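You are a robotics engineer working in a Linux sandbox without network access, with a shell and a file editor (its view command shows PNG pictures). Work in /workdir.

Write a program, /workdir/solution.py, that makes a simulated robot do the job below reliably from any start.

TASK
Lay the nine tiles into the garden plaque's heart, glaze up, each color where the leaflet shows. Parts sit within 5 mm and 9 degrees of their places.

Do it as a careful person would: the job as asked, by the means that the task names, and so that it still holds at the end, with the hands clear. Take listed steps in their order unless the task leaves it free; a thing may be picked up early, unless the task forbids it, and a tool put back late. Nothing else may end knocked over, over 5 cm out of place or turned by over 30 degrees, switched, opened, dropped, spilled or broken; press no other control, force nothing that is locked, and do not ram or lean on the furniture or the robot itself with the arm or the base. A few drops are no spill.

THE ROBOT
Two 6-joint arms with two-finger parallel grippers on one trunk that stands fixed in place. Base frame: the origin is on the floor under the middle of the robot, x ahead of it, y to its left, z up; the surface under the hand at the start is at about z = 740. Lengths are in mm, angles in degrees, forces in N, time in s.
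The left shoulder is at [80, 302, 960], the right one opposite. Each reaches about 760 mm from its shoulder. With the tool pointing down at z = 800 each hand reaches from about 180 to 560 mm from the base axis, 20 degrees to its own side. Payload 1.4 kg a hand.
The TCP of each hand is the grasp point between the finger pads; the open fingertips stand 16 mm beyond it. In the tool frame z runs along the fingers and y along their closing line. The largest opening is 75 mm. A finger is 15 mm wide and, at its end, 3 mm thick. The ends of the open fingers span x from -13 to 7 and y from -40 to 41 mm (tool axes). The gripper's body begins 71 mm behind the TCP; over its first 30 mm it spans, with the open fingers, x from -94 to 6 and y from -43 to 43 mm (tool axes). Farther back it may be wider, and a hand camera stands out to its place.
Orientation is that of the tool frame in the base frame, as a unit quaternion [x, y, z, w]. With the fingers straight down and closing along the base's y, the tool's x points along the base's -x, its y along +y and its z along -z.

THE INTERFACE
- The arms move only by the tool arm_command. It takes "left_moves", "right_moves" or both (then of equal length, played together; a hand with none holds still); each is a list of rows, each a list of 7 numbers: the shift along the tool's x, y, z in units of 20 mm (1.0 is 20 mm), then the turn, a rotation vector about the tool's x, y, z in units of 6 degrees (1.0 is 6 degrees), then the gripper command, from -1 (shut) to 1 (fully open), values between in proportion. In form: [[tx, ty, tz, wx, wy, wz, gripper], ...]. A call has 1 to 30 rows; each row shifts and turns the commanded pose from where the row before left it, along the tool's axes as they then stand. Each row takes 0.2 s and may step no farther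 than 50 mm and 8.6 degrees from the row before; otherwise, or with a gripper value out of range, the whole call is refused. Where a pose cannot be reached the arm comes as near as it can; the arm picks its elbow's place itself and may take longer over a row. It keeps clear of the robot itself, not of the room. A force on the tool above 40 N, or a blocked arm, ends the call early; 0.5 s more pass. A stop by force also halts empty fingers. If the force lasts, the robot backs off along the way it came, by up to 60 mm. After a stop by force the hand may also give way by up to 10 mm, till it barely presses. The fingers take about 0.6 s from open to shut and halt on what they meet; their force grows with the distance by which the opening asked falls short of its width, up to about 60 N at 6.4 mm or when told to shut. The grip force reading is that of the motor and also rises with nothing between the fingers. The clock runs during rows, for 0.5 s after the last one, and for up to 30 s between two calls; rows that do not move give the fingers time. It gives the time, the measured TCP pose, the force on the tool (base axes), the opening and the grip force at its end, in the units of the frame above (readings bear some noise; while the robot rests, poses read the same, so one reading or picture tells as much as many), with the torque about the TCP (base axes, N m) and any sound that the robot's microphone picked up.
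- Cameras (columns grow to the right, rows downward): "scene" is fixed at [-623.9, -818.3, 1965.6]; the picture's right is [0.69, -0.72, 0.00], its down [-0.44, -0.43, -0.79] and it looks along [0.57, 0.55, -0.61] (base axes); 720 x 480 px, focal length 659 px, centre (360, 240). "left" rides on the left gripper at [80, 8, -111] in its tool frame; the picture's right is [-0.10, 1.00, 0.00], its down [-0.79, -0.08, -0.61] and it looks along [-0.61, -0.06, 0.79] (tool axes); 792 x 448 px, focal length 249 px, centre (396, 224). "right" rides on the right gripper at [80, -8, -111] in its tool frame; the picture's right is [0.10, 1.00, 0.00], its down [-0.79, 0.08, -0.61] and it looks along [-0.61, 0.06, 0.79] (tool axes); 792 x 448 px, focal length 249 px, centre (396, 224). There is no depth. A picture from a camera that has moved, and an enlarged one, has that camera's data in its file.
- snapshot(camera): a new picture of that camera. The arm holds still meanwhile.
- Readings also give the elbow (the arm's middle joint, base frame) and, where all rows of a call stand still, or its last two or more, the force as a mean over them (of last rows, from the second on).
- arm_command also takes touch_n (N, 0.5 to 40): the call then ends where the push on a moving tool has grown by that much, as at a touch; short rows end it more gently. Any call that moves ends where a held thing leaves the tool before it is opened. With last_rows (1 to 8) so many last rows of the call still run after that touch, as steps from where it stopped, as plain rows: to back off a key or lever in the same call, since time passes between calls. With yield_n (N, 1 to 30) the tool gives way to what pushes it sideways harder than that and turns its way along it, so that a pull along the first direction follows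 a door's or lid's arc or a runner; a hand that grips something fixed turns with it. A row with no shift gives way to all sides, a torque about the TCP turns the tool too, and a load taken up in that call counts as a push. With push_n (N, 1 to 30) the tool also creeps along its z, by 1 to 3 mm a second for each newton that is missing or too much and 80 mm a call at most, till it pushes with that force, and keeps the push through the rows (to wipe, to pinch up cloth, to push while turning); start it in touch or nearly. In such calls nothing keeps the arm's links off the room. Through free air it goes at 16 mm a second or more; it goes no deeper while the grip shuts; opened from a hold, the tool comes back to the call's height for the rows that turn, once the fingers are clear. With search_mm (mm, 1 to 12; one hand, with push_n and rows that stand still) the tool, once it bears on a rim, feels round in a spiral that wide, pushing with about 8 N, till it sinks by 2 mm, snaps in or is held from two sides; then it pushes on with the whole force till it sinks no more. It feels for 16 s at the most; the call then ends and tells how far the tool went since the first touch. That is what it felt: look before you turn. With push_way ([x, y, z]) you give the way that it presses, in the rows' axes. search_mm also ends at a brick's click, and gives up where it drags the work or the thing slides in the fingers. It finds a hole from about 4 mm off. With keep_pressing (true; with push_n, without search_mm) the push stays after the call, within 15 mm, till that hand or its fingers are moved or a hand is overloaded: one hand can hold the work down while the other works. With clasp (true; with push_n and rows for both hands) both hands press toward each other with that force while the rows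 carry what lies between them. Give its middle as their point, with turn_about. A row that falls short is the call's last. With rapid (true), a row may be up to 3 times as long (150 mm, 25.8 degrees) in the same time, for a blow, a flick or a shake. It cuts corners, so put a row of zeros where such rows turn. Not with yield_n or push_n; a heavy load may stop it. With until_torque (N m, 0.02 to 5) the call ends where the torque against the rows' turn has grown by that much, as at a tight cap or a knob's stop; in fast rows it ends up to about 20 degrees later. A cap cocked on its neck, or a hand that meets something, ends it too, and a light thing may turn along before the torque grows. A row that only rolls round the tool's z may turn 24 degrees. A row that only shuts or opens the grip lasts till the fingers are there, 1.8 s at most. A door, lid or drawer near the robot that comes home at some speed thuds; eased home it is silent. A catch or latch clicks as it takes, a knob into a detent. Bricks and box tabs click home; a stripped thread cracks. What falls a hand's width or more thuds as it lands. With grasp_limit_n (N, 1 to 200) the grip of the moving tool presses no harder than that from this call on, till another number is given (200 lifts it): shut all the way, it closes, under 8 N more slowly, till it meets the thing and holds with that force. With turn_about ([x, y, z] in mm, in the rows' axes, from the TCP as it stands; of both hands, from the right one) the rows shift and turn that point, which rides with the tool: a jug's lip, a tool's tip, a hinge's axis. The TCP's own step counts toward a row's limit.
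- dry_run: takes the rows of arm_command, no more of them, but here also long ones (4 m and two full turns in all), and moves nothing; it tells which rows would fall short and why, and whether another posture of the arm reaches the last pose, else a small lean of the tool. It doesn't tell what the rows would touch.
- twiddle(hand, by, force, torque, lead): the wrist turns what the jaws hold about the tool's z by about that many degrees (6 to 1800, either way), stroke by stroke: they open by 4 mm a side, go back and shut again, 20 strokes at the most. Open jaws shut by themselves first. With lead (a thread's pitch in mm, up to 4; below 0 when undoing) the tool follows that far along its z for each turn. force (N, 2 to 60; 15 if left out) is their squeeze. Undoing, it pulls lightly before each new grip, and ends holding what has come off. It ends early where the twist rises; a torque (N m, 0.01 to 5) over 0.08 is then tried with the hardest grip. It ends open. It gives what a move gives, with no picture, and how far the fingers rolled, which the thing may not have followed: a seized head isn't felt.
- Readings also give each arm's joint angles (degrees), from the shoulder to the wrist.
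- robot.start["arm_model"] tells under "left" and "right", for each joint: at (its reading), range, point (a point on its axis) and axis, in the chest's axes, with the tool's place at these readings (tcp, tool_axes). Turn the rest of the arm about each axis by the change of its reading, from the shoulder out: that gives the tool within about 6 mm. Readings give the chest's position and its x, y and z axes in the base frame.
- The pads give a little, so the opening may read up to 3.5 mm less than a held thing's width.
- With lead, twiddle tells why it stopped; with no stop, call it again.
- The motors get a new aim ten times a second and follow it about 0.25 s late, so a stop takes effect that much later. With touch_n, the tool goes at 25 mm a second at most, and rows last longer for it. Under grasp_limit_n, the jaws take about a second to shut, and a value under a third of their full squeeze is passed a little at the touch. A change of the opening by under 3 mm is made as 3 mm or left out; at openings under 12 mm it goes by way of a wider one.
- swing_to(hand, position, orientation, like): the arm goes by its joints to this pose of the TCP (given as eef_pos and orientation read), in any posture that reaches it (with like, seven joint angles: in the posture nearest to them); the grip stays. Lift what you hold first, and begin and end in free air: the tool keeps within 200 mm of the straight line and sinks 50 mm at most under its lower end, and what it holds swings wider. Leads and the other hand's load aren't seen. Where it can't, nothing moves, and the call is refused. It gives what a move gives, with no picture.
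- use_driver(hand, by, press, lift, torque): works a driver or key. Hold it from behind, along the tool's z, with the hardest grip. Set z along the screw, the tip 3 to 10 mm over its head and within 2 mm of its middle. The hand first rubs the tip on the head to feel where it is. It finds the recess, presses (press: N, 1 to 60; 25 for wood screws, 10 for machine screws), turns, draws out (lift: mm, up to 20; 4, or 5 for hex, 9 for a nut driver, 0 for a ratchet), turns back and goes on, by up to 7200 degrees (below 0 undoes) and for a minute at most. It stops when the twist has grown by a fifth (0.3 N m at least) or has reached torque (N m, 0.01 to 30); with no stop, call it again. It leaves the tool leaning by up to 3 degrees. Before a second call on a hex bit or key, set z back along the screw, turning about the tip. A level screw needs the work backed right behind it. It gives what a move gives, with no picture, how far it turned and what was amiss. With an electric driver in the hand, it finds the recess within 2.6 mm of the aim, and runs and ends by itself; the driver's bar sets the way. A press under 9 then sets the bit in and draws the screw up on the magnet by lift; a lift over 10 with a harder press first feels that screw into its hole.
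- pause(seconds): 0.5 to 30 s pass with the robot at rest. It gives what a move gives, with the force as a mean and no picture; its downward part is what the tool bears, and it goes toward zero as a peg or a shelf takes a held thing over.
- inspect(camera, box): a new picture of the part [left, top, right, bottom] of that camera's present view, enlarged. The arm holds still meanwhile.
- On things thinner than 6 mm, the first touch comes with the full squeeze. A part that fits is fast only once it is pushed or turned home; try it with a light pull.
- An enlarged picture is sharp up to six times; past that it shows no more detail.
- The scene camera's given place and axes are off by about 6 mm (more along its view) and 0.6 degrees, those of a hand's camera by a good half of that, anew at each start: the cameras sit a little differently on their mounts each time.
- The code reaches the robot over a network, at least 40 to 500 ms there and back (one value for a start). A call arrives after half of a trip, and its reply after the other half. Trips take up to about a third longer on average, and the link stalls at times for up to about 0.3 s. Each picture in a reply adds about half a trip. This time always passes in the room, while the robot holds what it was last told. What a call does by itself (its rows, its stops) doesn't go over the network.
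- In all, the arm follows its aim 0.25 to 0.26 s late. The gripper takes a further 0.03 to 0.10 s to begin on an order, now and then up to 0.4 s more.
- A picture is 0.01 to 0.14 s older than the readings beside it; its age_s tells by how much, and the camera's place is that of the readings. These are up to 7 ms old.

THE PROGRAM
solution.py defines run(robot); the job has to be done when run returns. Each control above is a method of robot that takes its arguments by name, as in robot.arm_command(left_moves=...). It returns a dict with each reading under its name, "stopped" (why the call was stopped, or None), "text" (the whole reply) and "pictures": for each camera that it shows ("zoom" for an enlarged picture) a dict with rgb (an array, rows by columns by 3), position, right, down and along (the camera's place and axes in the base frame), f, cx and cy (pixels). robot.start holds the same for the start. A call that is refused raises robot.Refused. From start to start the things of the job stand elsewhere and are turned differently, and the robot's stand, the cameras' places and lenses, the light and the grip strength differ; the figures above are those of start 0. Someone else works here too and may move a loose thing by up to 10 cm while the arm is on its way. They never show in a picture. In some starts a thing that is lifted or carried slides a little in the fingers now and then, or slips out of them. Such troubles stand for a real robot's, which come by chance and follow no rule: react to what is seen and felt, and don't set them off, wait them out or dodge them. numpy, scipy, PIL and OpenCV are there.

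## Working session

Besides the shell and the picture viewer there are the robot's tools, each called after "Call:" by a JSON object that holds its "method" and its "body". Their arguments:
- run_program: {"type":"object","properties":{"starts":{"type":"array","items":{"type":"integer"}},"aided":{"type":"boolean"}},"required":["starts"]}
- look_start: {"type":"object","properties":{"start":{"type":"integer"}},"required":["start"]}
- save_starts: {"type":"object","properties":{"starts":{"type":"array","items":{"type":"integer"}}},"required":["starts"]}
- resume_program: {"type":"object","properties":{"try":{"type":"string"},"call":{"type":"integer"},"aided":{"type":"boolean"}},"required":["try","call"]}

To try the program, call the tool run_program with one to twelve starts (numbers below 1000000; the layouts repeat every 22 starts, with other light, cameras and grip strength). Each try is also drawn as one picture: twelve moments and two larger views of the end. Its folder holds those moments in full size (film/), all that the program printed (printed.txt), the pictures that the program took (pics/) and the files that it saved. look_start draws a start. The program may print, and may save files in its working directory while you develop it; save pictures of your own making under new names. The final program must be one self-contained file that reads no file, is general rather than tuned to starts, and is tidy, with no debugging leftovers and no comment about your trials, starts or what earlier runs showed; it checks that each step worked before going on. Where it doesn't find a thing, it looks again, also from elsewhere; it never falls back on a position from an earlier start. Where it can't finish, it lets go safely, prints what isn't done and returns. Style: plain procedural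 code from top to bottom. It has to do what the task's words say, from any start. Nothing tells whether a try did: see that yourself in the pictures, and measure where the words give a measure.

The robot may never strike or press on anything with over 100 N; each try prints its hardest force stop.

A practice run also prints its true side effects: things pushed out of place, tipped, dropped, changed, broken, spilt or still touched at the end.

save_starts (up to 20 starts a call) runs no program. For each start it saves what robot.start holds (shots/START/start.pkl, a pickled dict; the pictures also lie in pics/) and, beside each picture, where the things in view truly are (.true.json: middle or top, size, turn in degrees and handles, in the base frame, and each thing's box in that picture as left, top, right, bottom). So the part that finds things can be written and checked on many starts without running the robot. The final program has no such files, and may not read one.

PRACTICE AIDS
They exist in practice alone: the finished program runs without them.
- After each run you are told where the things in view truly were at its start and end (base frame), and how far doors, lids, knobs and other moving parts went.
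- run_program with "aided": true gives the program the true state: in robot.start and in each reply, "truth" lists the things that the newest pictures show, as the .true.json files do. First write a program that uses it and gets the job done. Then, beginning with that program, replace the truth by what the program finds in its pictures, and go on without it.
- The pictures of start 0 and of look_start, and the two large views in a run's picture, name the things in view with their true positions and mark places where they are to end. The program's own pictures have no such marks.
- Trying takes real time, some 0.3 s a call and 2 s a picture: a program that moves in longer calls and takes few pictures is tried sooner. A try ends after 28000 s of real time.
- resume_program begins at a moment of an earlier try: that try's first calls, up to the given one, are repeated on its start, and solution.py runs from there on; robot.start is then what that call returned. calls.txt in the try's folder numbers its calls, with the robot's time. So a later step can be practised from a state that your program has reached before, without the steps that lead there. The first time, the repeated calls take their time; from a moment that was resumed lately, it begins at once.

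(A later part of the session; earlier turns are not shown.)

```bash
cd /workdir && ls -la . src dev && wc -l src/*.py && cat src/a_core.py
```

```text
.:
total 112
drwxr-xr-x 10 agent agent  4096 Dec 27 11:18 .
drwxr-xr-x 22 root  root   4096 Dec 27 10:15 ..
drwxr-xr-x  2 agent agent  4096 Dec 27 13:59 __pycache__
drwxr-xr-x  2 agent agent  4096 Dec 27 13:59 dev
drwxr-xr-x  2 agent agent  4096 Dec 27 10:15 pics
drwxr-xr-x 40 agent agent  4096 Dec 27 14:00 runs
drwxr-xr-x 24 agent agent  4096 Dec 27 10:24 shots
-rw-r--r--  1 agent agent 70248 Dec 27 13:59 solution.py
drwxr-xr-x  2 agent agent  4096 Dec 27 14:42 src
drwxr-xr-x  3 agent agent  4096 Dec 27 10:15 start0
drwxr-xr-x  2 agent agent  4096 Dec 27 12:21 tmp

dev:
total 220
drwxr-xr-x  2 agent agent 4096 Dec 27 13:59 .
drwxr-xr-x 10 agent agent 4096 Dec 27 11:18 ..
-rwxr-xr-x  1 agent agent  122 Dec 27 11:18 build.sh
-rw-r--r--  1 agent agent 3592 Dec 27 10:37 cal0.py
-rw-r--r--  1 agent agent 1554 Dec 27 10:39 cal1.py
-rw-r--r--  1 agent agent 1328 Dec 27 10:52 cal2.py
-rw-r--r--  1 agent agent 1862 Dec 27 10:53 cal3.py
-rw-r--r--  1 agent agent  862 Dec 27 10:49 col0.py
-rw-r--r--  1 agent agent 6067 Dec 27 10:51 core.py
-rw-r--r--  1 agent agent 3605 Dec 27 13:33 harness.py
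-rw-r--r--  1 agent agent  891 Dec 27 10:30 kin0.py
-rw-r--r--  1 agent agent 2263 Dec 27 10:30 kin1.py
-rw-r--r--  1 agent agent 2841 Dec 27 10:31 lib0.py
-rw-r--r--  1 agent agent 3425 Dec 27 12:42 load.py
-rw-r--r--  1 agent agent 1805 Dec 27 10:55 mot0.py
-rw-r--r--  1 agent agent  918 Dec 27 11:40 plot.py
-rw-r--r--  1 agent agent  695 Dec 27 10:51 t1.py
-rw-r--r--  1 agent agent  558 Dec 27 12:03 t10.py
-rw-r--r--  1 agent agent  366 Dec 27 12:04 t11.py
-rw-r--r--  1 agent agent 1319 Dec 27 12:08 t12.py
-rw-r--r--  1 agent agent  211 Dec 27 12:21 t13.py
-rw-r--r--  1 agent agent 1548 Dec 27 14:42 t14.py
-rw-r--r--  1 agent agent  695 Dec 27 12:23 t15.py
-rw-r--r--  1 agent agent 1312 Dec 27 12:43 t16.py
-rw-r--r--  1 agent agent  996 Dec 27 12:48 t17.py
-rw-r--r--  1 agent agent 2157 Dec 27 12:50 t18.py
-rw-r--r--  1 agent agent 1635 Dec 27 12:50 t19.py
-rw-r--r--  1 agent agent  505 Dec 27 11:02 t2.py
-rw-r--r--  1 agent agent  360 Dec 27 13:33 t20.py
-rw-r--r--  1 agent agent  371 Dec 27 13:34 t21.py
-rw-r--r--  1 agent agent  601 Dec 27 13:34 t22.py
-rw-r--r--  1 agent agent  522 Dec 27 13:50 t23.py
-rw-r--r--  1 agent agent  314 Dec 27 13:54 t24.py
-rw-r--r--  1 agent agent 1448 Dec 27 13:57 t25.py
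-rw-r--r--  1 agent agent 1629 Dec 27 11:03 t3.py
-rw-r--r--  1 agent agent 1644 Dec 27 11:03 t4.py
-rw-r--r--  1 agent agent  975 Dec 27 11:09 t5.py
-rw-r--r--  1 agent agent 1002 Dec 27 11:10 t6.py
-rw-r--r--  1 agent agent  775 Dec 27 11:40 t7.py
-rw-r--r--  1 agent agent  749 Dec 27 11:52 t8.py
-rw-r--r--  1 agent agent  597 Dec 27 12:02 t9.py
-rw-r--r--  1 agent agent 7736 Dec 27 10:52 vis.py
-rw-r--r--  1 agent agent 2094 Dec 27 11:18 x1.py
-rw-r--r--  1 agent agent 4242 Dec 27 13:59 x10.py
-rw-r--r--  1 agent agent 2179 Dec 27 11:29 x2.py
-rw-r--r--  1 agent agent 1999 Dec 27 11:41 x3.py
-rw-r--r--  1 agent agent 2471 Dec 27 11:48 x4.py
-rw-r--r--  1 agent agent 2771 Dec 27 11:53 x5.py
-rw-r--r--  1 agent agent 1397 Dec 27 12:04 x6.py
-rw-r--r--  1 agent agent  601 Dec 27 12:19 x7.py
-rw-r--r--  1 agent agent 1317 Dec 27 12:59 x8.py
-rw-r--r--  1 agent agent 2020 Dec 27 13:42 x9.py

src:
total 92
drwxr-xr-x  2 agent agent  4096 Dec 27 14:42 .
drwxr-xr-x 10 agent agent  4096 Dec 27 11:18 ..
-rw-r--r--  1 agent agent 10699 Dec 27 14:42 a_core.py
-rw-r--r--  1 agent agent 10318 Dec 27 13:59 b_vision.py
-rw-r--r--  1 agent agent  4479 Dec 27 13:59 c_find.py
-rw-r--r--  1 agent agent  7724 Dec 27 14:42 d_move.py
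-rw-r--r--  1 agent agent  4548 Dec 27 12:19 e_learn.py
-rw-r--r--  1 agent agent  2534 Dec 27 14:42 e_map.py
-rw-r--r--  1 agent agent  2909 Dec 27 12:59 f_survey.py
-rw-r--r--  1 agent agent  6366 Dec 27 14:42 g_plan.py
-rw-r--r--  1 agent agent  6348 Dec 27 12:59 h_watch.py
-rw-r--r--  1 agent agent  9310 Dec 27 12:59 i_work.py
  267 src/a_core.py
  194 src/b_vision.py
   84 src/c_find.py
  176 src/d_move.py
   97 src/e_learn.py
   56 src/e_map.py
   78 src/f_survey.py
  116 src/g_plan.py
  134 src/h_watch.py
  196 src/i_work.py
 1398 total
from types import SimpleNamespace as Record

import cv2
import numpy as np
from scipy.optimize import least_squares, minimize
from scipy.spatial import ConvexHull
from scipy.spatial.distance import cdist
from scipy.spatial.transform import Rotation

TABLE = 740.0
UP = np.array([0.0, 0.0, 1.0])


# ---------------------------------------------------------------- frames

def pose(position=(0, 0, 0), turn=(0, 0, 0)):
    frame = np.eye(4)
    frame[:3, :3] = cv2.Rodrigues(np.radians(np.asarray(turn, float)))[0]
    frame[:3, 3] = position
    return frame


def apply(frame, points):
    return points @ frame[:3, :3].T + frame[:3, 3]


def inverse(frame):
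    return np.linalg.inv(frame)


def nudged(frame, step):
    """The frame shifted by step[:3] and turned about its own origin by step[3:], in base axes."""
    moved = pose(turn=step[3:]) @ frame
    moved[:3, 3] = frame[:3, 3] + step[:3]
    return moved


def shifted(frame, shift):
    return pose(shift) @ frame


def between(a, b):
    """The step that nudges frame a onto frame b."""
    turn = Rotation.from_matrix(b[:3, :3] @ a[:3, :3].T).as_rotvec(degrees=True)
    return np.r_[b[:3, 3] - a[:3, 3], turn]


def direction(angle):
    return np.array([np.cos(np.radians(angle)), np.sin(np.radians(angle)), 0.0])


def bearing(vector):
    return np.degrees(np.arctan2(vector[1], vector[0]))


def tool_pose(position, heading, lean):
    """Fingers down, closing across the heading, their tips leaning out along it."""
    return pose(position, (0, 0, heading)) @ pose(turn=(0, 180 - lean, 0))


# ---------------------------------------------------------------- arm kinematics

SIDE = {"left": 1, "right": -1}
UPPER_ARM, FOREARM, CRANK = 264.0, np.hypot(245, 60), np.arctan2(60, 245)
JOINT_LOW = np.array([-148, -88, 27, -88, 2, -118])
JOINT_HIGH = np.array([173, 118, 160, 88, 178, 118])


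def shoulder(hand):
    return np.array([60.0, 300.0 * SIDE[hand], 960.0])


def forward(hand, q):
    s = SIDE[hand]
    frame = pose(shoulder(hand), (0, 0, -s * q[0]))
    for position, turn in (((20, 0, 0), (0, q[1] - 90, 0)), ((UPPER_ARM, 0, 0), (0, q[2], 0)),
                           ((245, 0, 60), (0, q[3], 0)), ((74, 0, 0), (0, 0, s * (q[4] - 90))),
                           ((166.3, 0, 0), (-s * q[5], 0, 0)), ((0, 0, -44), (0, 90, 0))):
        frame = frame @ pose(position, turn)
    return frame


def backward(hand, tool):
    """Joint angles for a tool pose; out of reach, those of the stretched arm."""
    s = SIDE[hand]
    x, y, z = tool[:3, :3].T
    wrist = tool[:3, 3] - 166.3 * z - 44 * x - shoulder(hand)
    heading = bearing(wrist)
    out, across = direction(heading), direction(heading + 90)
    pitch = np.arctan2(-z[2], z @ out)
    under = -np.sin(pitch) * out - np.cos(pitch) * UP
    reach, height = wrist @ out - 20 - 74 * np.cos(pitch), wrist[2] + 74 * np.sin(pitch)
    bend = np.arccos(np.clip((reach ** 2 + height ** 2 - UPPER_ARM ** 2 - FOREARM ** 2)
                             / (2 * UPPER_ARM * FOREARM), -1, 1))
    raised = np.arctan2(height, reach) + np.arctan2(FOREARM * np.sin(bend), UPPER_ARM + FOREARM * np.cos(bend))
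    return np.r_[-s * heading, np.degrees([np.pi / 2 - raised, bend + CRANK, pitch + raised - bend - CRANK,
                                           np.pi / 2 + s * np.arcsin(np.clip(z @ across, -1, 1)),
                                           -s * np.arctan2(-under @ y, under @ x)])]


def nominal_mount(hand):
    s = SIDE[hand]
    along, right = (v / np.linalg.norm(v) for v in (np.array([-80, -8 * s, 104]), np.array([-0.1 * s, 1, 0])))
    frame = pose((80, 8 * s, -111))
    frame[:3, :3] = np.c_[right, np.cross(along, right), along]
    return frame


def tool_at(arm, q):
    """Where the tool truly is at these joint readings, by the arm's calibration."""
    return shifted(forward(arm.hand, q + arm.zero), arm.stand + arm.drift)


def joints_at(arm, tool):
    return backward(arm.hand, shifted(tool, -arm.stand - arm.drift)) - arm.zero


def strain(arm, tool):
    """How awkward the pose is, near a joint's limit or with the elbow stretched; infinite out of reach."""
    q = joints_at(arm, tool)
    elbow = min(q[2], q[2] + arm.zero[2])
    spare = min((q - JOINT_LOW).min(), (JOINT_HIGH - q).min(), elbow - JOINT_LOW[2])
    return np.inf if spare < 2 else max(0, 16 - spare) / 5 + max(0, 52 - elbow) / 8


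# ---------------------------------------------------------------- shapes

UNIT, GROUT, THICK, ROUNDING, FOOT = 54.0, 1.0, 15.0, 0.9, 1.35
RADIUS, RIM, FLOOR, TIP, PLAY = 120.0, 18.0, 12.0, 94.5, 0.35


def arc(centre, radius, start, end, step):
    angles = np.radians(np.linspace(start, end, round((end - start) / step) + 1))
    return np.asarray(centre) + radius * np.c_[np.cos(angles), np.sin(angles)]


def sector(centre, start, end):
    return np.vstack([[centre], arc(centre, 1, start, end, 7.5)])


# The leaflet's pattern in its order of laying, in tile units along the heart's straight sides from its tip.
PATTERN = {
    "green": [(1, 0), (2, 0), (2, 1)],
    "blue": [(0, 0), (1, 0), (2, 1), (1, 1)],
    "teal": [(0, 0), (1, 1), (1, 2), (0, 2)],
    "white": [(1, 1), (2, 1), (2, 2), (1, 2)],
    "red": sector((1, 2), 90, 180),
    "pink": sector((1, 2), 0, 90),
    "purple": sector((2, 1), -90, -45),
    "yellow": sector((2, 1), -45, 0),
    "orange": sector((2, 1), 0, 90),
}


def normals_of(outline):
    along = np.roll(outline, -1, 0) - outline
    return np.c_[along[:, 1], -along[:, 0]] / np.linalg.norm(along, axis=1)[:, None]


def inset(outline, by):
    normal = normals_of(outline)
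    before = np.roll(normal, 1, 0)
    return outline - by * (normal + before) / (1 + (normal * before).sum(1))[:, None]


def at_height(outline, z):
    return np.c_[outline, np.full(len(outline), z)]


def prism(outline, low, high):
    return np.vstack([at_height(outline, low), at_height(outline, high)])


def hull_planes(points):
    return np.unique(ConvexHull(points).equations.round(5), axis=0)


def edge_points(a, b, spacing, faces=(UP, UP), needed=0, rounding=0.0):
    """Rows along an edge: point, tangent, its two faces' normals, how many must face the camera, and its radius."""
    a, b = np.asarray(a, float), np.asarray(b, float)
    length = np.linalg.norm(b - a)
    count = max(1, round(length / spacing))
    return [np.r_[a + (b - a) * (k + 0.5) / count, (b - a) / length, faces[0], faces[1], needed, rounding]
            for k in range(count)]


def ring_edges(outline, z, spacing, faces, needed, rounding=0.0):
    return [row for a, b, pair in zip(outline, np.roll(outline, -1, 0), faces)
            for row in edge_points((*a, z), (*b, z), spacing, pair, needed, rounding)]


def wall_edges(outline, low, high, spacing, facing, rounding=0.0):
    """The edges of a prism, or with facing -1 those of a recess."""
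    normals = facing * at_height(normals_of(outline), 0)
    return (ring_edges(outline, high, spacing, [(n, UP) for n in normals], 1, rounding)
            + ring_edges(outline, low, spacing, [(n, -facing * UP) for n in normals], 1 + (facing < 0), rounding))


def outline_points(tile, spacing):
    """Points round the edge of the tile's glaze, and the outward normals there."""
    faces = [(normal, UP) for normal in at_height(normals_of(tile.outline), 0)]
    rows = np.array(ring_edges(tile.outline, THICK / 2, spacing, faces, 0))
    return rows[:, :3], rows[:, 6:9]


def tile_edges(outline):
    """The rounded edges of the glazed body, and those of its bare foot."""
    normals, core = at_height(normals_of(outline), 0), inset(outline, ROUNDING)
    low, high = FOOT + ROUNDING - THICK / 2, THICK / 2 - ROUNDING
    rows = wall_edges(core, low, high, 2.5, 1, ROUNDING)
    rows += ring_edges(inset(outline, 0.8), -THICK / 2, 4, [[0.85 * n - 0.53 * UP] * 2 for n in normals], 1)
    for corner, normal, before in zip(core, normals, np.roll(normals, 1, 0)):
        if normal @ before < 0.9:
            rows += edge_points((*corner, low), (*corner, high), 2.5, (normal, before), 1, ROUNDING)
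    return np.array(rows)


def make_tile(name):
    """A tile about its centre of mass; place is where it belongs in the plaque's frame."""
    outline = inset(UNIT * np.array(PATTERN[name], float), GROUT)
    moments = cv2.moments(outline.astype(np.float32))
    middle = np.array([moments["m10"], moments["m01"]]) / moments["m00"]
    outline = outline - middle
    corners = prism(outline, -THICK / 2, THICK / 2)
    turns = [turn for turn in (0, 90, 180, 270)
             if cdist(apply(pose(turn=(0, 0, turn)), corners), corners).min(1).max() < 0.5]
    return Record(name=name, turns=turns, outline=outline, corners=corners, planes=hull_planes(corners), height=THICK / 2,
                  radius=(moments["m00"] / np.pi) ** 0.5, pose=None, laid=False, lost=False,
                  edges=tile_edges(outline),
                  place=pose((*(middle - TIP / 2 ** 0.5), FLOOR + THICK / 2)))


def turned_like(tile, frame, model):
    """Of the frames in which the tile looks the same, the one that is turned most like the model."""
    frames = [frame @ pose(turn=(0, 0, turn)) for turn in tile.turns]
    return max(frames, key=lambda same: same[:3, 0] @ model[:3, 0])


def make_plaque():
    lobe = arc((2, 1), 1, -90, 90, 5)
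    heart = inset(UNIT * np.vstack([[(0, 0)], lobe, lobe[-2::-1, ::-1]]), -PLAY) - TIP / 2 ** 0.5
    disc = arc((0, 0), RADIUS, 0, 357, 3)
    return Record(name="plaque", outline=heart, corners=prism(disc[::4], 0, RIM), height=0.0, radius=RADIUS,
                  planes=hull_planes(prism(disc[::4], 0, FLOOR - 1)), pose=None,
                  edges=np.array(wall_edges(heart, FLOOR, RIM, 4, -1) + wall_edges(disc, 0, RIM, 6, 1)))


def make_fingers(width):
    """The fingers' outline as their own camera sees it, in the tool frame."""
    y = width / 2
    lines = np.array([[(6.5, y + 2.65, 14), (6.5, y + 7, -10)], [(4.5, y, 15.6), (-3, y, 15.6)],
                      [(-5, y, 14.8), (-13, y, 6.8)]])
    rows = [row for s in (1, -1) for a, b in lines * (1, s, 1) for row in edge_points(a, b, 0.7)]
    return Record(name="fingers", edges=np.array(rows), pose=np.eye(4))


def hand_hulls(width):
    """Convex pieces that enclose the fingers and the gripper's body, in the tool frame."""
    def ring(s, z, back, thick):
        return [(x, s * (width / 2 + y), z) for x in (back, 7.5) for y in (-0.7, thick)]

    hulls = [ring(s, 16.7, -5, 3.2) + ring(s, -12, -33, 8) for s in (1, -1)]
    hulls += [ring(s, -12, -33, 8) + ring(s, -66, -88, 34) + ring(s, -76, -94, 34) for s in (1, -1)]
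    hulls.append([(x, y, z) for x in (-96, 8) for y in (-54, 54) for z in (-62, -125)])
    return [np.array(hull, float) for hull in hulls]
```

```bash
cd /workdir && cat src/b_vision.py src/c_find.py
```

```text
# ---------------------------------------------------------------- seeing

# Hue, its tolerance, and the least saturation of each glaze.
HUES = {"red": (357, 16, 0.2), "orange": (20, 18, 0.15), "yellow": (47, 18, 0.15), "green": (138, 30, 0.33),
        "teal": (189, 20, 0.2), "blue": (222, 24, 0.2), "purple": (262, 28, 0.15), "pink": (333, 24, 0.08)}
SAME_SHAPE = (("red", "pink", "orange"), ("purple", "yellow"))
LEVEL = np.array([1, 1, 1e-3, 1e-3, 1e-3, 1])


def make_view(picture, camera, tool=None, width=None):
    """A picture with its camera; free marks the pixels that the hand does not cover."""
    view = Record(image=picture["rgb"].astype(np.float32), f=picture["f"], camera=camera, distances=None,
                  centre=np.array([picture["cx"], picture["cy"]]) - 0.5)
    view.free = np.zeros(view.image.shape[:2], np.uint8)
    view.free[3:-3, 3:-3] = 1
    for hull in hand_hulls(width) if tool is not None else ():
        pixels = project(view, apply(tool, hull))[0]
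        cv2.fillConvexPoly(view.free, cv2.convexHull(pixels.round().astype(np.int32)), 0)
    return view


def project(view, points):
    local = (points - view.camera[:3, 3]) @ view.camera[:3, :3]
    depth = np.maximum(local[:, 2], 1.0)
    return view.f * local[:, :2] / depth[:, None] + view.centre, depth


def at_level(view, pixel, z):
    ray = view.camera[:3, :3] @ np.r_[(pixel - view.centre) / view.f, 1]
    return view.camera[:3, 3] + ray * (z - view.camera[2, 3]) / ray[2]


def look_up(image, pixels):
    grid = pixels.clip(-9, 9999).astype(np.float32).reshape(len(pixels), -1, 2)
    return cv2.remap(image, grid, None, cv2.INTER_LINEAR).reshape(pixels.shape[:-1] + image.shape[2:])


def inside(outline, points):
    a, b = outline[None], np.roll(outline, -1, 0)[None]
    x, y = points[:, :1], points[:, 1:2]
    crosses = (a[..., 1] > y) != (b[..., 1] > y)
    at = a[..., 0] + (y - a[..., 1]) * (b[..., 0] - a[..., 0]) / np.where(crosses, b[..., 1] - a[..., 1], 1)
    return (crosses & (x < at)).sum(1) % 2 == 1


def hidden(body, eye, points):
    """Which of the points the body hides from the eye."""
    back = inverse(body.pose)
    eye, points = apply(back, eye), apply(back, points)
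    start = points @ body.planes[:, :3].T + body.planes[:, 3] - 0.3
    rate = (eye - points) @ body.planes[:, :3].T
    t = -start / np.where(np.abs(rate) < 1e-9, 1e-9, rate)
    covered = np.where(rate < 0, t, 0).max(1).clip(0) < np.where(rate >= 0, t, 1).min(1).clip(None, 1)
    if body.name == "plaque":
        low = points[:, 2] < RIM - 1
        rim = points[low] + (eye - points[low]) * ((RIM - points[low, 2]) / (eye[2] - points[low, 2]))[:, None]
        covered[low] = (np.hypot(*rim[:, :2].T) < RADIUS - 1) & ~inside(body.outline, rim)
    return covered


def facing_edges(view, body, frame):
    """The edges that face the camera, rounded ones at the line where they show."""
    rows = body.edges.copy()
    ray = apply(inverse(frame), view.camera[:3, 3]) - rows[:, :3]
    ray /= np.linalg.norm(ray, axis=1)[:, None]
    seen = sum((ray * rows[:, k:k + 3]).sum(1) > 0.03 for k in (6, 9))
    crease, grazed = rows[:, 6:9] + rows[:, 9:12], np.cross(rows[:, 3:6], ray)
    outward = np.where(seen[:, None] == 1, grazed * np.sign((grazed * crease).sum(1))[:, None], crease)
    rows[:, :3] += rows[:, 13:] * outward / (np.linalg.norm(outward, axis=1)[:, None] + 1e-9)
    return rows[seen >= rows[:, 12]]


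def visible_edges(view, body, others):
    rows = facing_edges(view, body, body.pose)
    points = apply(body.pose, rows[:, :3])
    pixels, depth = project(view, points)
    keep = (depth > 20) & (look_up(view.free, pixels) > 0)
    for other in others:
        if other.pose is not None and (other is not body or body.name == "plaque") and keep.any():
            keep[keep] = ~hidden(other, view.camera[:3, 3], points[keep])
    return rows[keep]


def edge_geometry(view, frame, rows):
    """Edge points in space and in the picture, their normals there, and pixels along these per mm of shift."""
    points = apply(frame, rows[:, :3])
    pixels, depth = project(view, points)
    along = project(view, points + 0.5 * rows[:, 3:6] @ frame[:3, :3].T)[0] - pixels
    normal = along[:, ::-1] * (1, -1) / (np.linalg.norm(along, axis=1)[:, None] + 1e-9)
    slope = np.c_[normal * view.f, -(normal * (pixels - view.centre)).sum(1)] / depth[:, None]
    return points, pixels, normal, slope @ view.camera[:3, :3].T


def find_edges(view, pixels, normal, window):
    """Offset along each normal to the likeliest colour step, and how clear that step is."""
    offsets = np.arange(-np.ceil(window) - 5, np.ceil(window) + 6)
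    line = pixels[:, None] + normal[:, None] * offsets[None, :, None]
    along = normal[:, None, ::-1] * (-1, 1)
    profile = sum(look_up(view.image, line + k * along) for k in range(-2, 3)) / 5
    rise = np.linalg.norm(profile[:, 2:] - profile[:, :-2], axis=2) / 2
    rise = rise[:, 3:-3] - 0.8 * np.minimum(rise[:, :-6], rise[:, 6:])
    before, peak, after, offsets = rise[:, :-2], rise[:, 1:-1], rise[:, 2:], offsets[5:-5]
    merit = ((peak >= before) & (peak > after) & (peak > 1.5)) * peak / (np.abs(peak) + 6)
    merit *= np.exp(-2 * (offsets / window) ** 2)
    row, best = np.arange(len(pixels)), merit.argmax(1)
    a, b, c = before[row, best], peak[row, best], after[row, best]
    fine = np.clip(0.5 * (a - c) / np.minimum(a - 2 * b + c, -1e-6), -0.5, 0.5)
    return offsets[best] + fine, (merit[row, best] > 0) * b / (np.abs(b) + 3)


def fit(view, bodies, spreads, camera_spread, others, windows):
    """Move the camera and the bodies onto the picture's edges; spreads say how far each may be off (mm, degrees)."""
    start = [view.camera] + [body.pose for body in bodies]
    prior = 1 / np.concatenate([camera_spread, *spreads]) ** 2
    for window in windows:
        matches = []
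        for k, body in enumerate(bodies):
            rows = visible_edges(view, body, others)
            if len(rows):
                _, pixels, normal, _ = edge_geometry(view, body.pose, rows)
                offset, weight = find_edges(view, pixels, normal, window)
                matches.append((k, rows, pixels + offset[:, None] * normal, weight))
        scale = max(0.6, window / 4)
        for _ in range(3):
            now = [view.camera] + [body.pose for body in bodies]
            stiffness = np.diag(prior)
            pull = prior * np.concatenate([between(a, b) for a, b in zip(now, start)])
            for k, rows, found, weight in matches:
                points, pixels, normal, slope = edge_geometry(view, bodies[k].pose, rows)
                miss = ((found - pixels) * normal).sum(1)
                weight = weight / (1 + (miss / scale) ** 2) ** 2 / (4 * scale ** 2)
                levers = [np.c_[slope, np.radians(np.cross(points - frame[:3, 3], slope))]
                          for frame in (view.camera, bodies[k].pose)]
                jacobian, columns = np.c_[-levers[0], levers[1]], np.r_[0:6, 6 * k + 6:6 * k + 12]
                stiffness[np.ix_(columns, columns)] += (jacobian.T * weight) @ jacobian
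                pull[columns] += jacobian.T @ (weight * miss)
            steps = np.linalg.solve(stiffness, pull).reshape(-1, 6)
            view.camera = nudged(view.camera, steps[0])
            for body, step in zip(bodies, steps[1:]):
                body.pose = nudged(body.pose, step)


def narrowing(view, point, reach):
    """Search windows in pixels that narrow down from reach mm at the point."""
    widest = min(30.0, reach * view.f / project(view, point[None])[1][0])
    return np.geomspace(max(widest, 4), 2, 3 + int(widest > 6) + int(widest > 12))


def support(view, body, others):
    """The share of the body's visible edges that the picture bears out; less where few are visible."""
    rows = visible_edges(view, body, others)
    if len(rows) == 0:
        return 0.0
    _, pixels, normal, slope = edge_geometry(view, body.pose, rows)
    offset, weight = find_edges(view, pixels, normal, 3)
    good = (np.abs(offset) < np.maximum(1.0, 0.4 * np.linalg.norm(slope, axis=1))) & (weight > 0.3)
    return good.sum() / max(len(rows), 0.2 * len(body.edges))


def edge_distances(view):
    """For each of twelve directions, every pixel's distance to an edge that faces that way."""
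    if view.distances is None:
        smooth = cv2.GaussianBlur(view.image, (0, 0), 0.9)
        gx, gy = cv2.Sobel(smooth, -1, 1, 0), cv2.Sobel(smooth, -1, 0, 1)
        strongest = np.argmax(gx ** 2 + gy ** 2, axis=2)[..., None]
        gx, gy = (np.take_along_axis(g, strongest, 2)[..., 0] for g in (gx, gy))
        edges = cv2.Canny(gx.astype(np.int16), gy.astype(np.int16), 14, 30, L2gradient=True) > 0
        angle = np.degrees(np.arctan2(gy, gx))
        view.distances = [cv2.distanceTransform(np.uint8(~edges | (np.abs((angle - a + 90) % 180 - 90) > 18)),
                                                cv2.DIST_L2, 3) for a in range(0, 180, 15)]
    return view.distances


def slide(view, body, frames, reach, slack):
    """Slide the body's outline in each frame over the picture; gives (score, pixel of its origin, frame), best first."""
    middle = project(view, frames[0][None, :3, 3])[0][0]
    corner = middle.round().astype(int)
    span = int(np.abs(project(view, apply(frames[0], body.edges[:, :3]))[0] - middle).max().clip(0, 300) * 1.5)
    half = span + reach
    cut = np.array([[1.0, 0, half - corner[0]], [0, 1, half - corner[1]]])
    maps = [cv2.warpAffine(np.where(view.free, np.exp(-(d / slack) ** 2), np.float32(0.3)), cut, (2 * half + 1,) * 2,
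                           flags=cv2.INTER_NEAREST, borderValue=0.3) for d in edge_distances(view)]
    found = []
    for frame in frames:
        rows = facing_edges(view, body, frame)
        _, pixels, normal, _ = edge_geometry(view, frame, rows[::1 + len(rows) // 90])
        ways = np.round(bearing(normal.T) / 15).astype(int) % 12
        places = (pixels - corner + span).round().clip(0, 2 * span).astype(int)
        score = sum(maps[way][y:y + 2 * reach + 1, x:x + 2 * reach + 1] for way, (x, y) in zip(ways, places))
        _, best, _, where = cv2.minMaxLoc(score)
        found.append((best / len(ways), project(view, frame[None, :3, 3])[0][0] + where - reach, frame))
    return sorted(found, key=lambda item: -item[0])


def likeness(colours, name):
    """How well RGB colours suit the named thing, from 0 to 1."""
    hue, saturation, value = np.moveaxis(cv2.cvtColor(colours / np.float32(255), cv2.COLOR_RGB2HSV), -1, 0)
    if name == "plaque":
        return np.clip((0.2 - saturation) / 0.08, 0, 1) * (value > 0.3) * (value < 0.85)
    if name == "white":
        return np.clip((0.2 - saturation) / 0.08, 0, 1) * np.clip((value - 0.6) / 0.2, 0, 1)
    middle, width, palest = HUES[name]
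    off = np.abs((hue - middle + 180) % 360 - 180)
    return np.clip(2 - 2 * off / width, 0, 1) * np.clip((saturation - palest) / 0.1, 0, 1) * (value > 0.2)


def likely_spots(view, body, count, level=TABLE):
    """Places on a level where a patch of the body's colour and size stands out, each with its merit."""
    x, y = np.meshgrid(np.arange(150, 870, 4.0), np.arange(-720, 720, 4.0))
    points = np.stack([x, y, np.full(x.shape, level + THICK - 3)], -1)
    pixels, depth = project(view, points.reshape(-1, 3))
    pixels = pixels.reshape(*x.shape, 2)
    seen = (look_up(view.free, pixels) > 0) & (depth.reshape(x.shape) > 20)
    patch = np.float32(likeness(look_up(view.image, pixels), body.name) * seen)
    inner, outer = (cv2.GaussianBlur(patch, (0, 0), body.radius * k / 4) for k in (0.5, 1.3))
    merit = inner - outer
    spots = []
    for _ in range(count):
        _, best, _, (column, row) = cv2.minMaxLoc(merit)
        if best > 0.04:
            spots.append((best, points[row, column]))
        cv2.circle(merit, (column, row), int(body.radius * 0.4), 0, -1)
    return spots


def colour_match(view, tile):
    """How much of the tile's silhouette has its colour; nothing if that of a tile of the same shape suits better."""
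    corners = project(view, apply(tile.pose, tile.corners))[0].clip(-2000, 3000)
    mask = cv2.fillConvexPoly(np.zeros_like(view.free), cv2.convexHull(corners.round().astype(np.int32)), 1)
    colours = view.image[mask & view.free > 0]
    if len(colours) == 0:
        return 0.0
    names = next((names for names in SAME_SHAPE if tile.name in names), [tile.name])
    shares = {name: likeness(colours[None, ::1 + len(colours) // 2000], name).mean() for name in names}
    return shares[tile.name] * (shares[tile.name] == max(shares.values()))


def search(view, body, spot, level, reach):
    """Poses of the body lying flat on a level near the spot, at any turn, best first."""
    spot = np.array([spot[0], spot[1], level + body.height])
    scale = view.f / project(view, spot[None])[1][0]
    frames = [pose(spot, (0, 0, turn)) for turn in range(0, 360, 6)]
    found = slide(view, body, frames, int(min(reach * scale, 90)) + 2, max(1.5, 0.06 * body.radius * scale))
    return [shifted(frame, at_level(view, pixel, spot[2]) - spot) for _, pixel, frame in found]


def find_plaque(view, plaque):
    """Search a view whose camera may be far off; leaves plaque and camera at the best fit and gives its support."""
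    given, best = view.camera, (0.0, view.camera, plaque.pose)
    for tilt in ((0, 0), (3, 0), (-3, 0), (0, 3), (0, -3), (4, 4), (-4, -4), (4, -4), (-4, 4)):
        view.camera = tilted = nudged(given, np.r_[0, 0, 0, tilt, 0])
        for frame in [frame for _, spot in likely_spots(view, plaque, 2)
                      for frame in search(view, plaque, spot, TABLE, 50)[:2]]:
            view.camera, plaque.pose = tilted, frame
            fit(view, [plaque], [40 * LEVEL], [10, 10, 10, 3, 3, 3], [plaque], (20, 16, 12, 8, 5, 3, 2))
            best = max(best, (support(view, plaque, [plaque]), view.camera, plaque.pose), key=lambda item: item[0])
        if best[0] > 0.85:
            break
    score, view.camera, plaque.pose = best
    return score


def likelihood(view, tile, others):
    """How surely the view shows the tile at its pose: by its edges and by its colour."""
    return support(view, tile, others) * min(1.0, 0.3 + 2 * colour_match(view, tile))


def best_fit(view, tile, frames, spread, camera_spread, others, windows):
    """Fit the tile from each of the frames; leaves it and the camera at the best fit and gives its likelihood."""
    given, best = view.camera, (0.0, view.camera, tile.pose)
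    for frame in frames:
        view.camera, tile.pose = given, frame
        fit(view, [tile], [spread], camera_spread, others, windows)
        best = max(best, (likelihood(view, tile, others), view.camera, tile.pose), key=lambda item: item[0])
    score, view.camera, tile.pose = best
    return score
```

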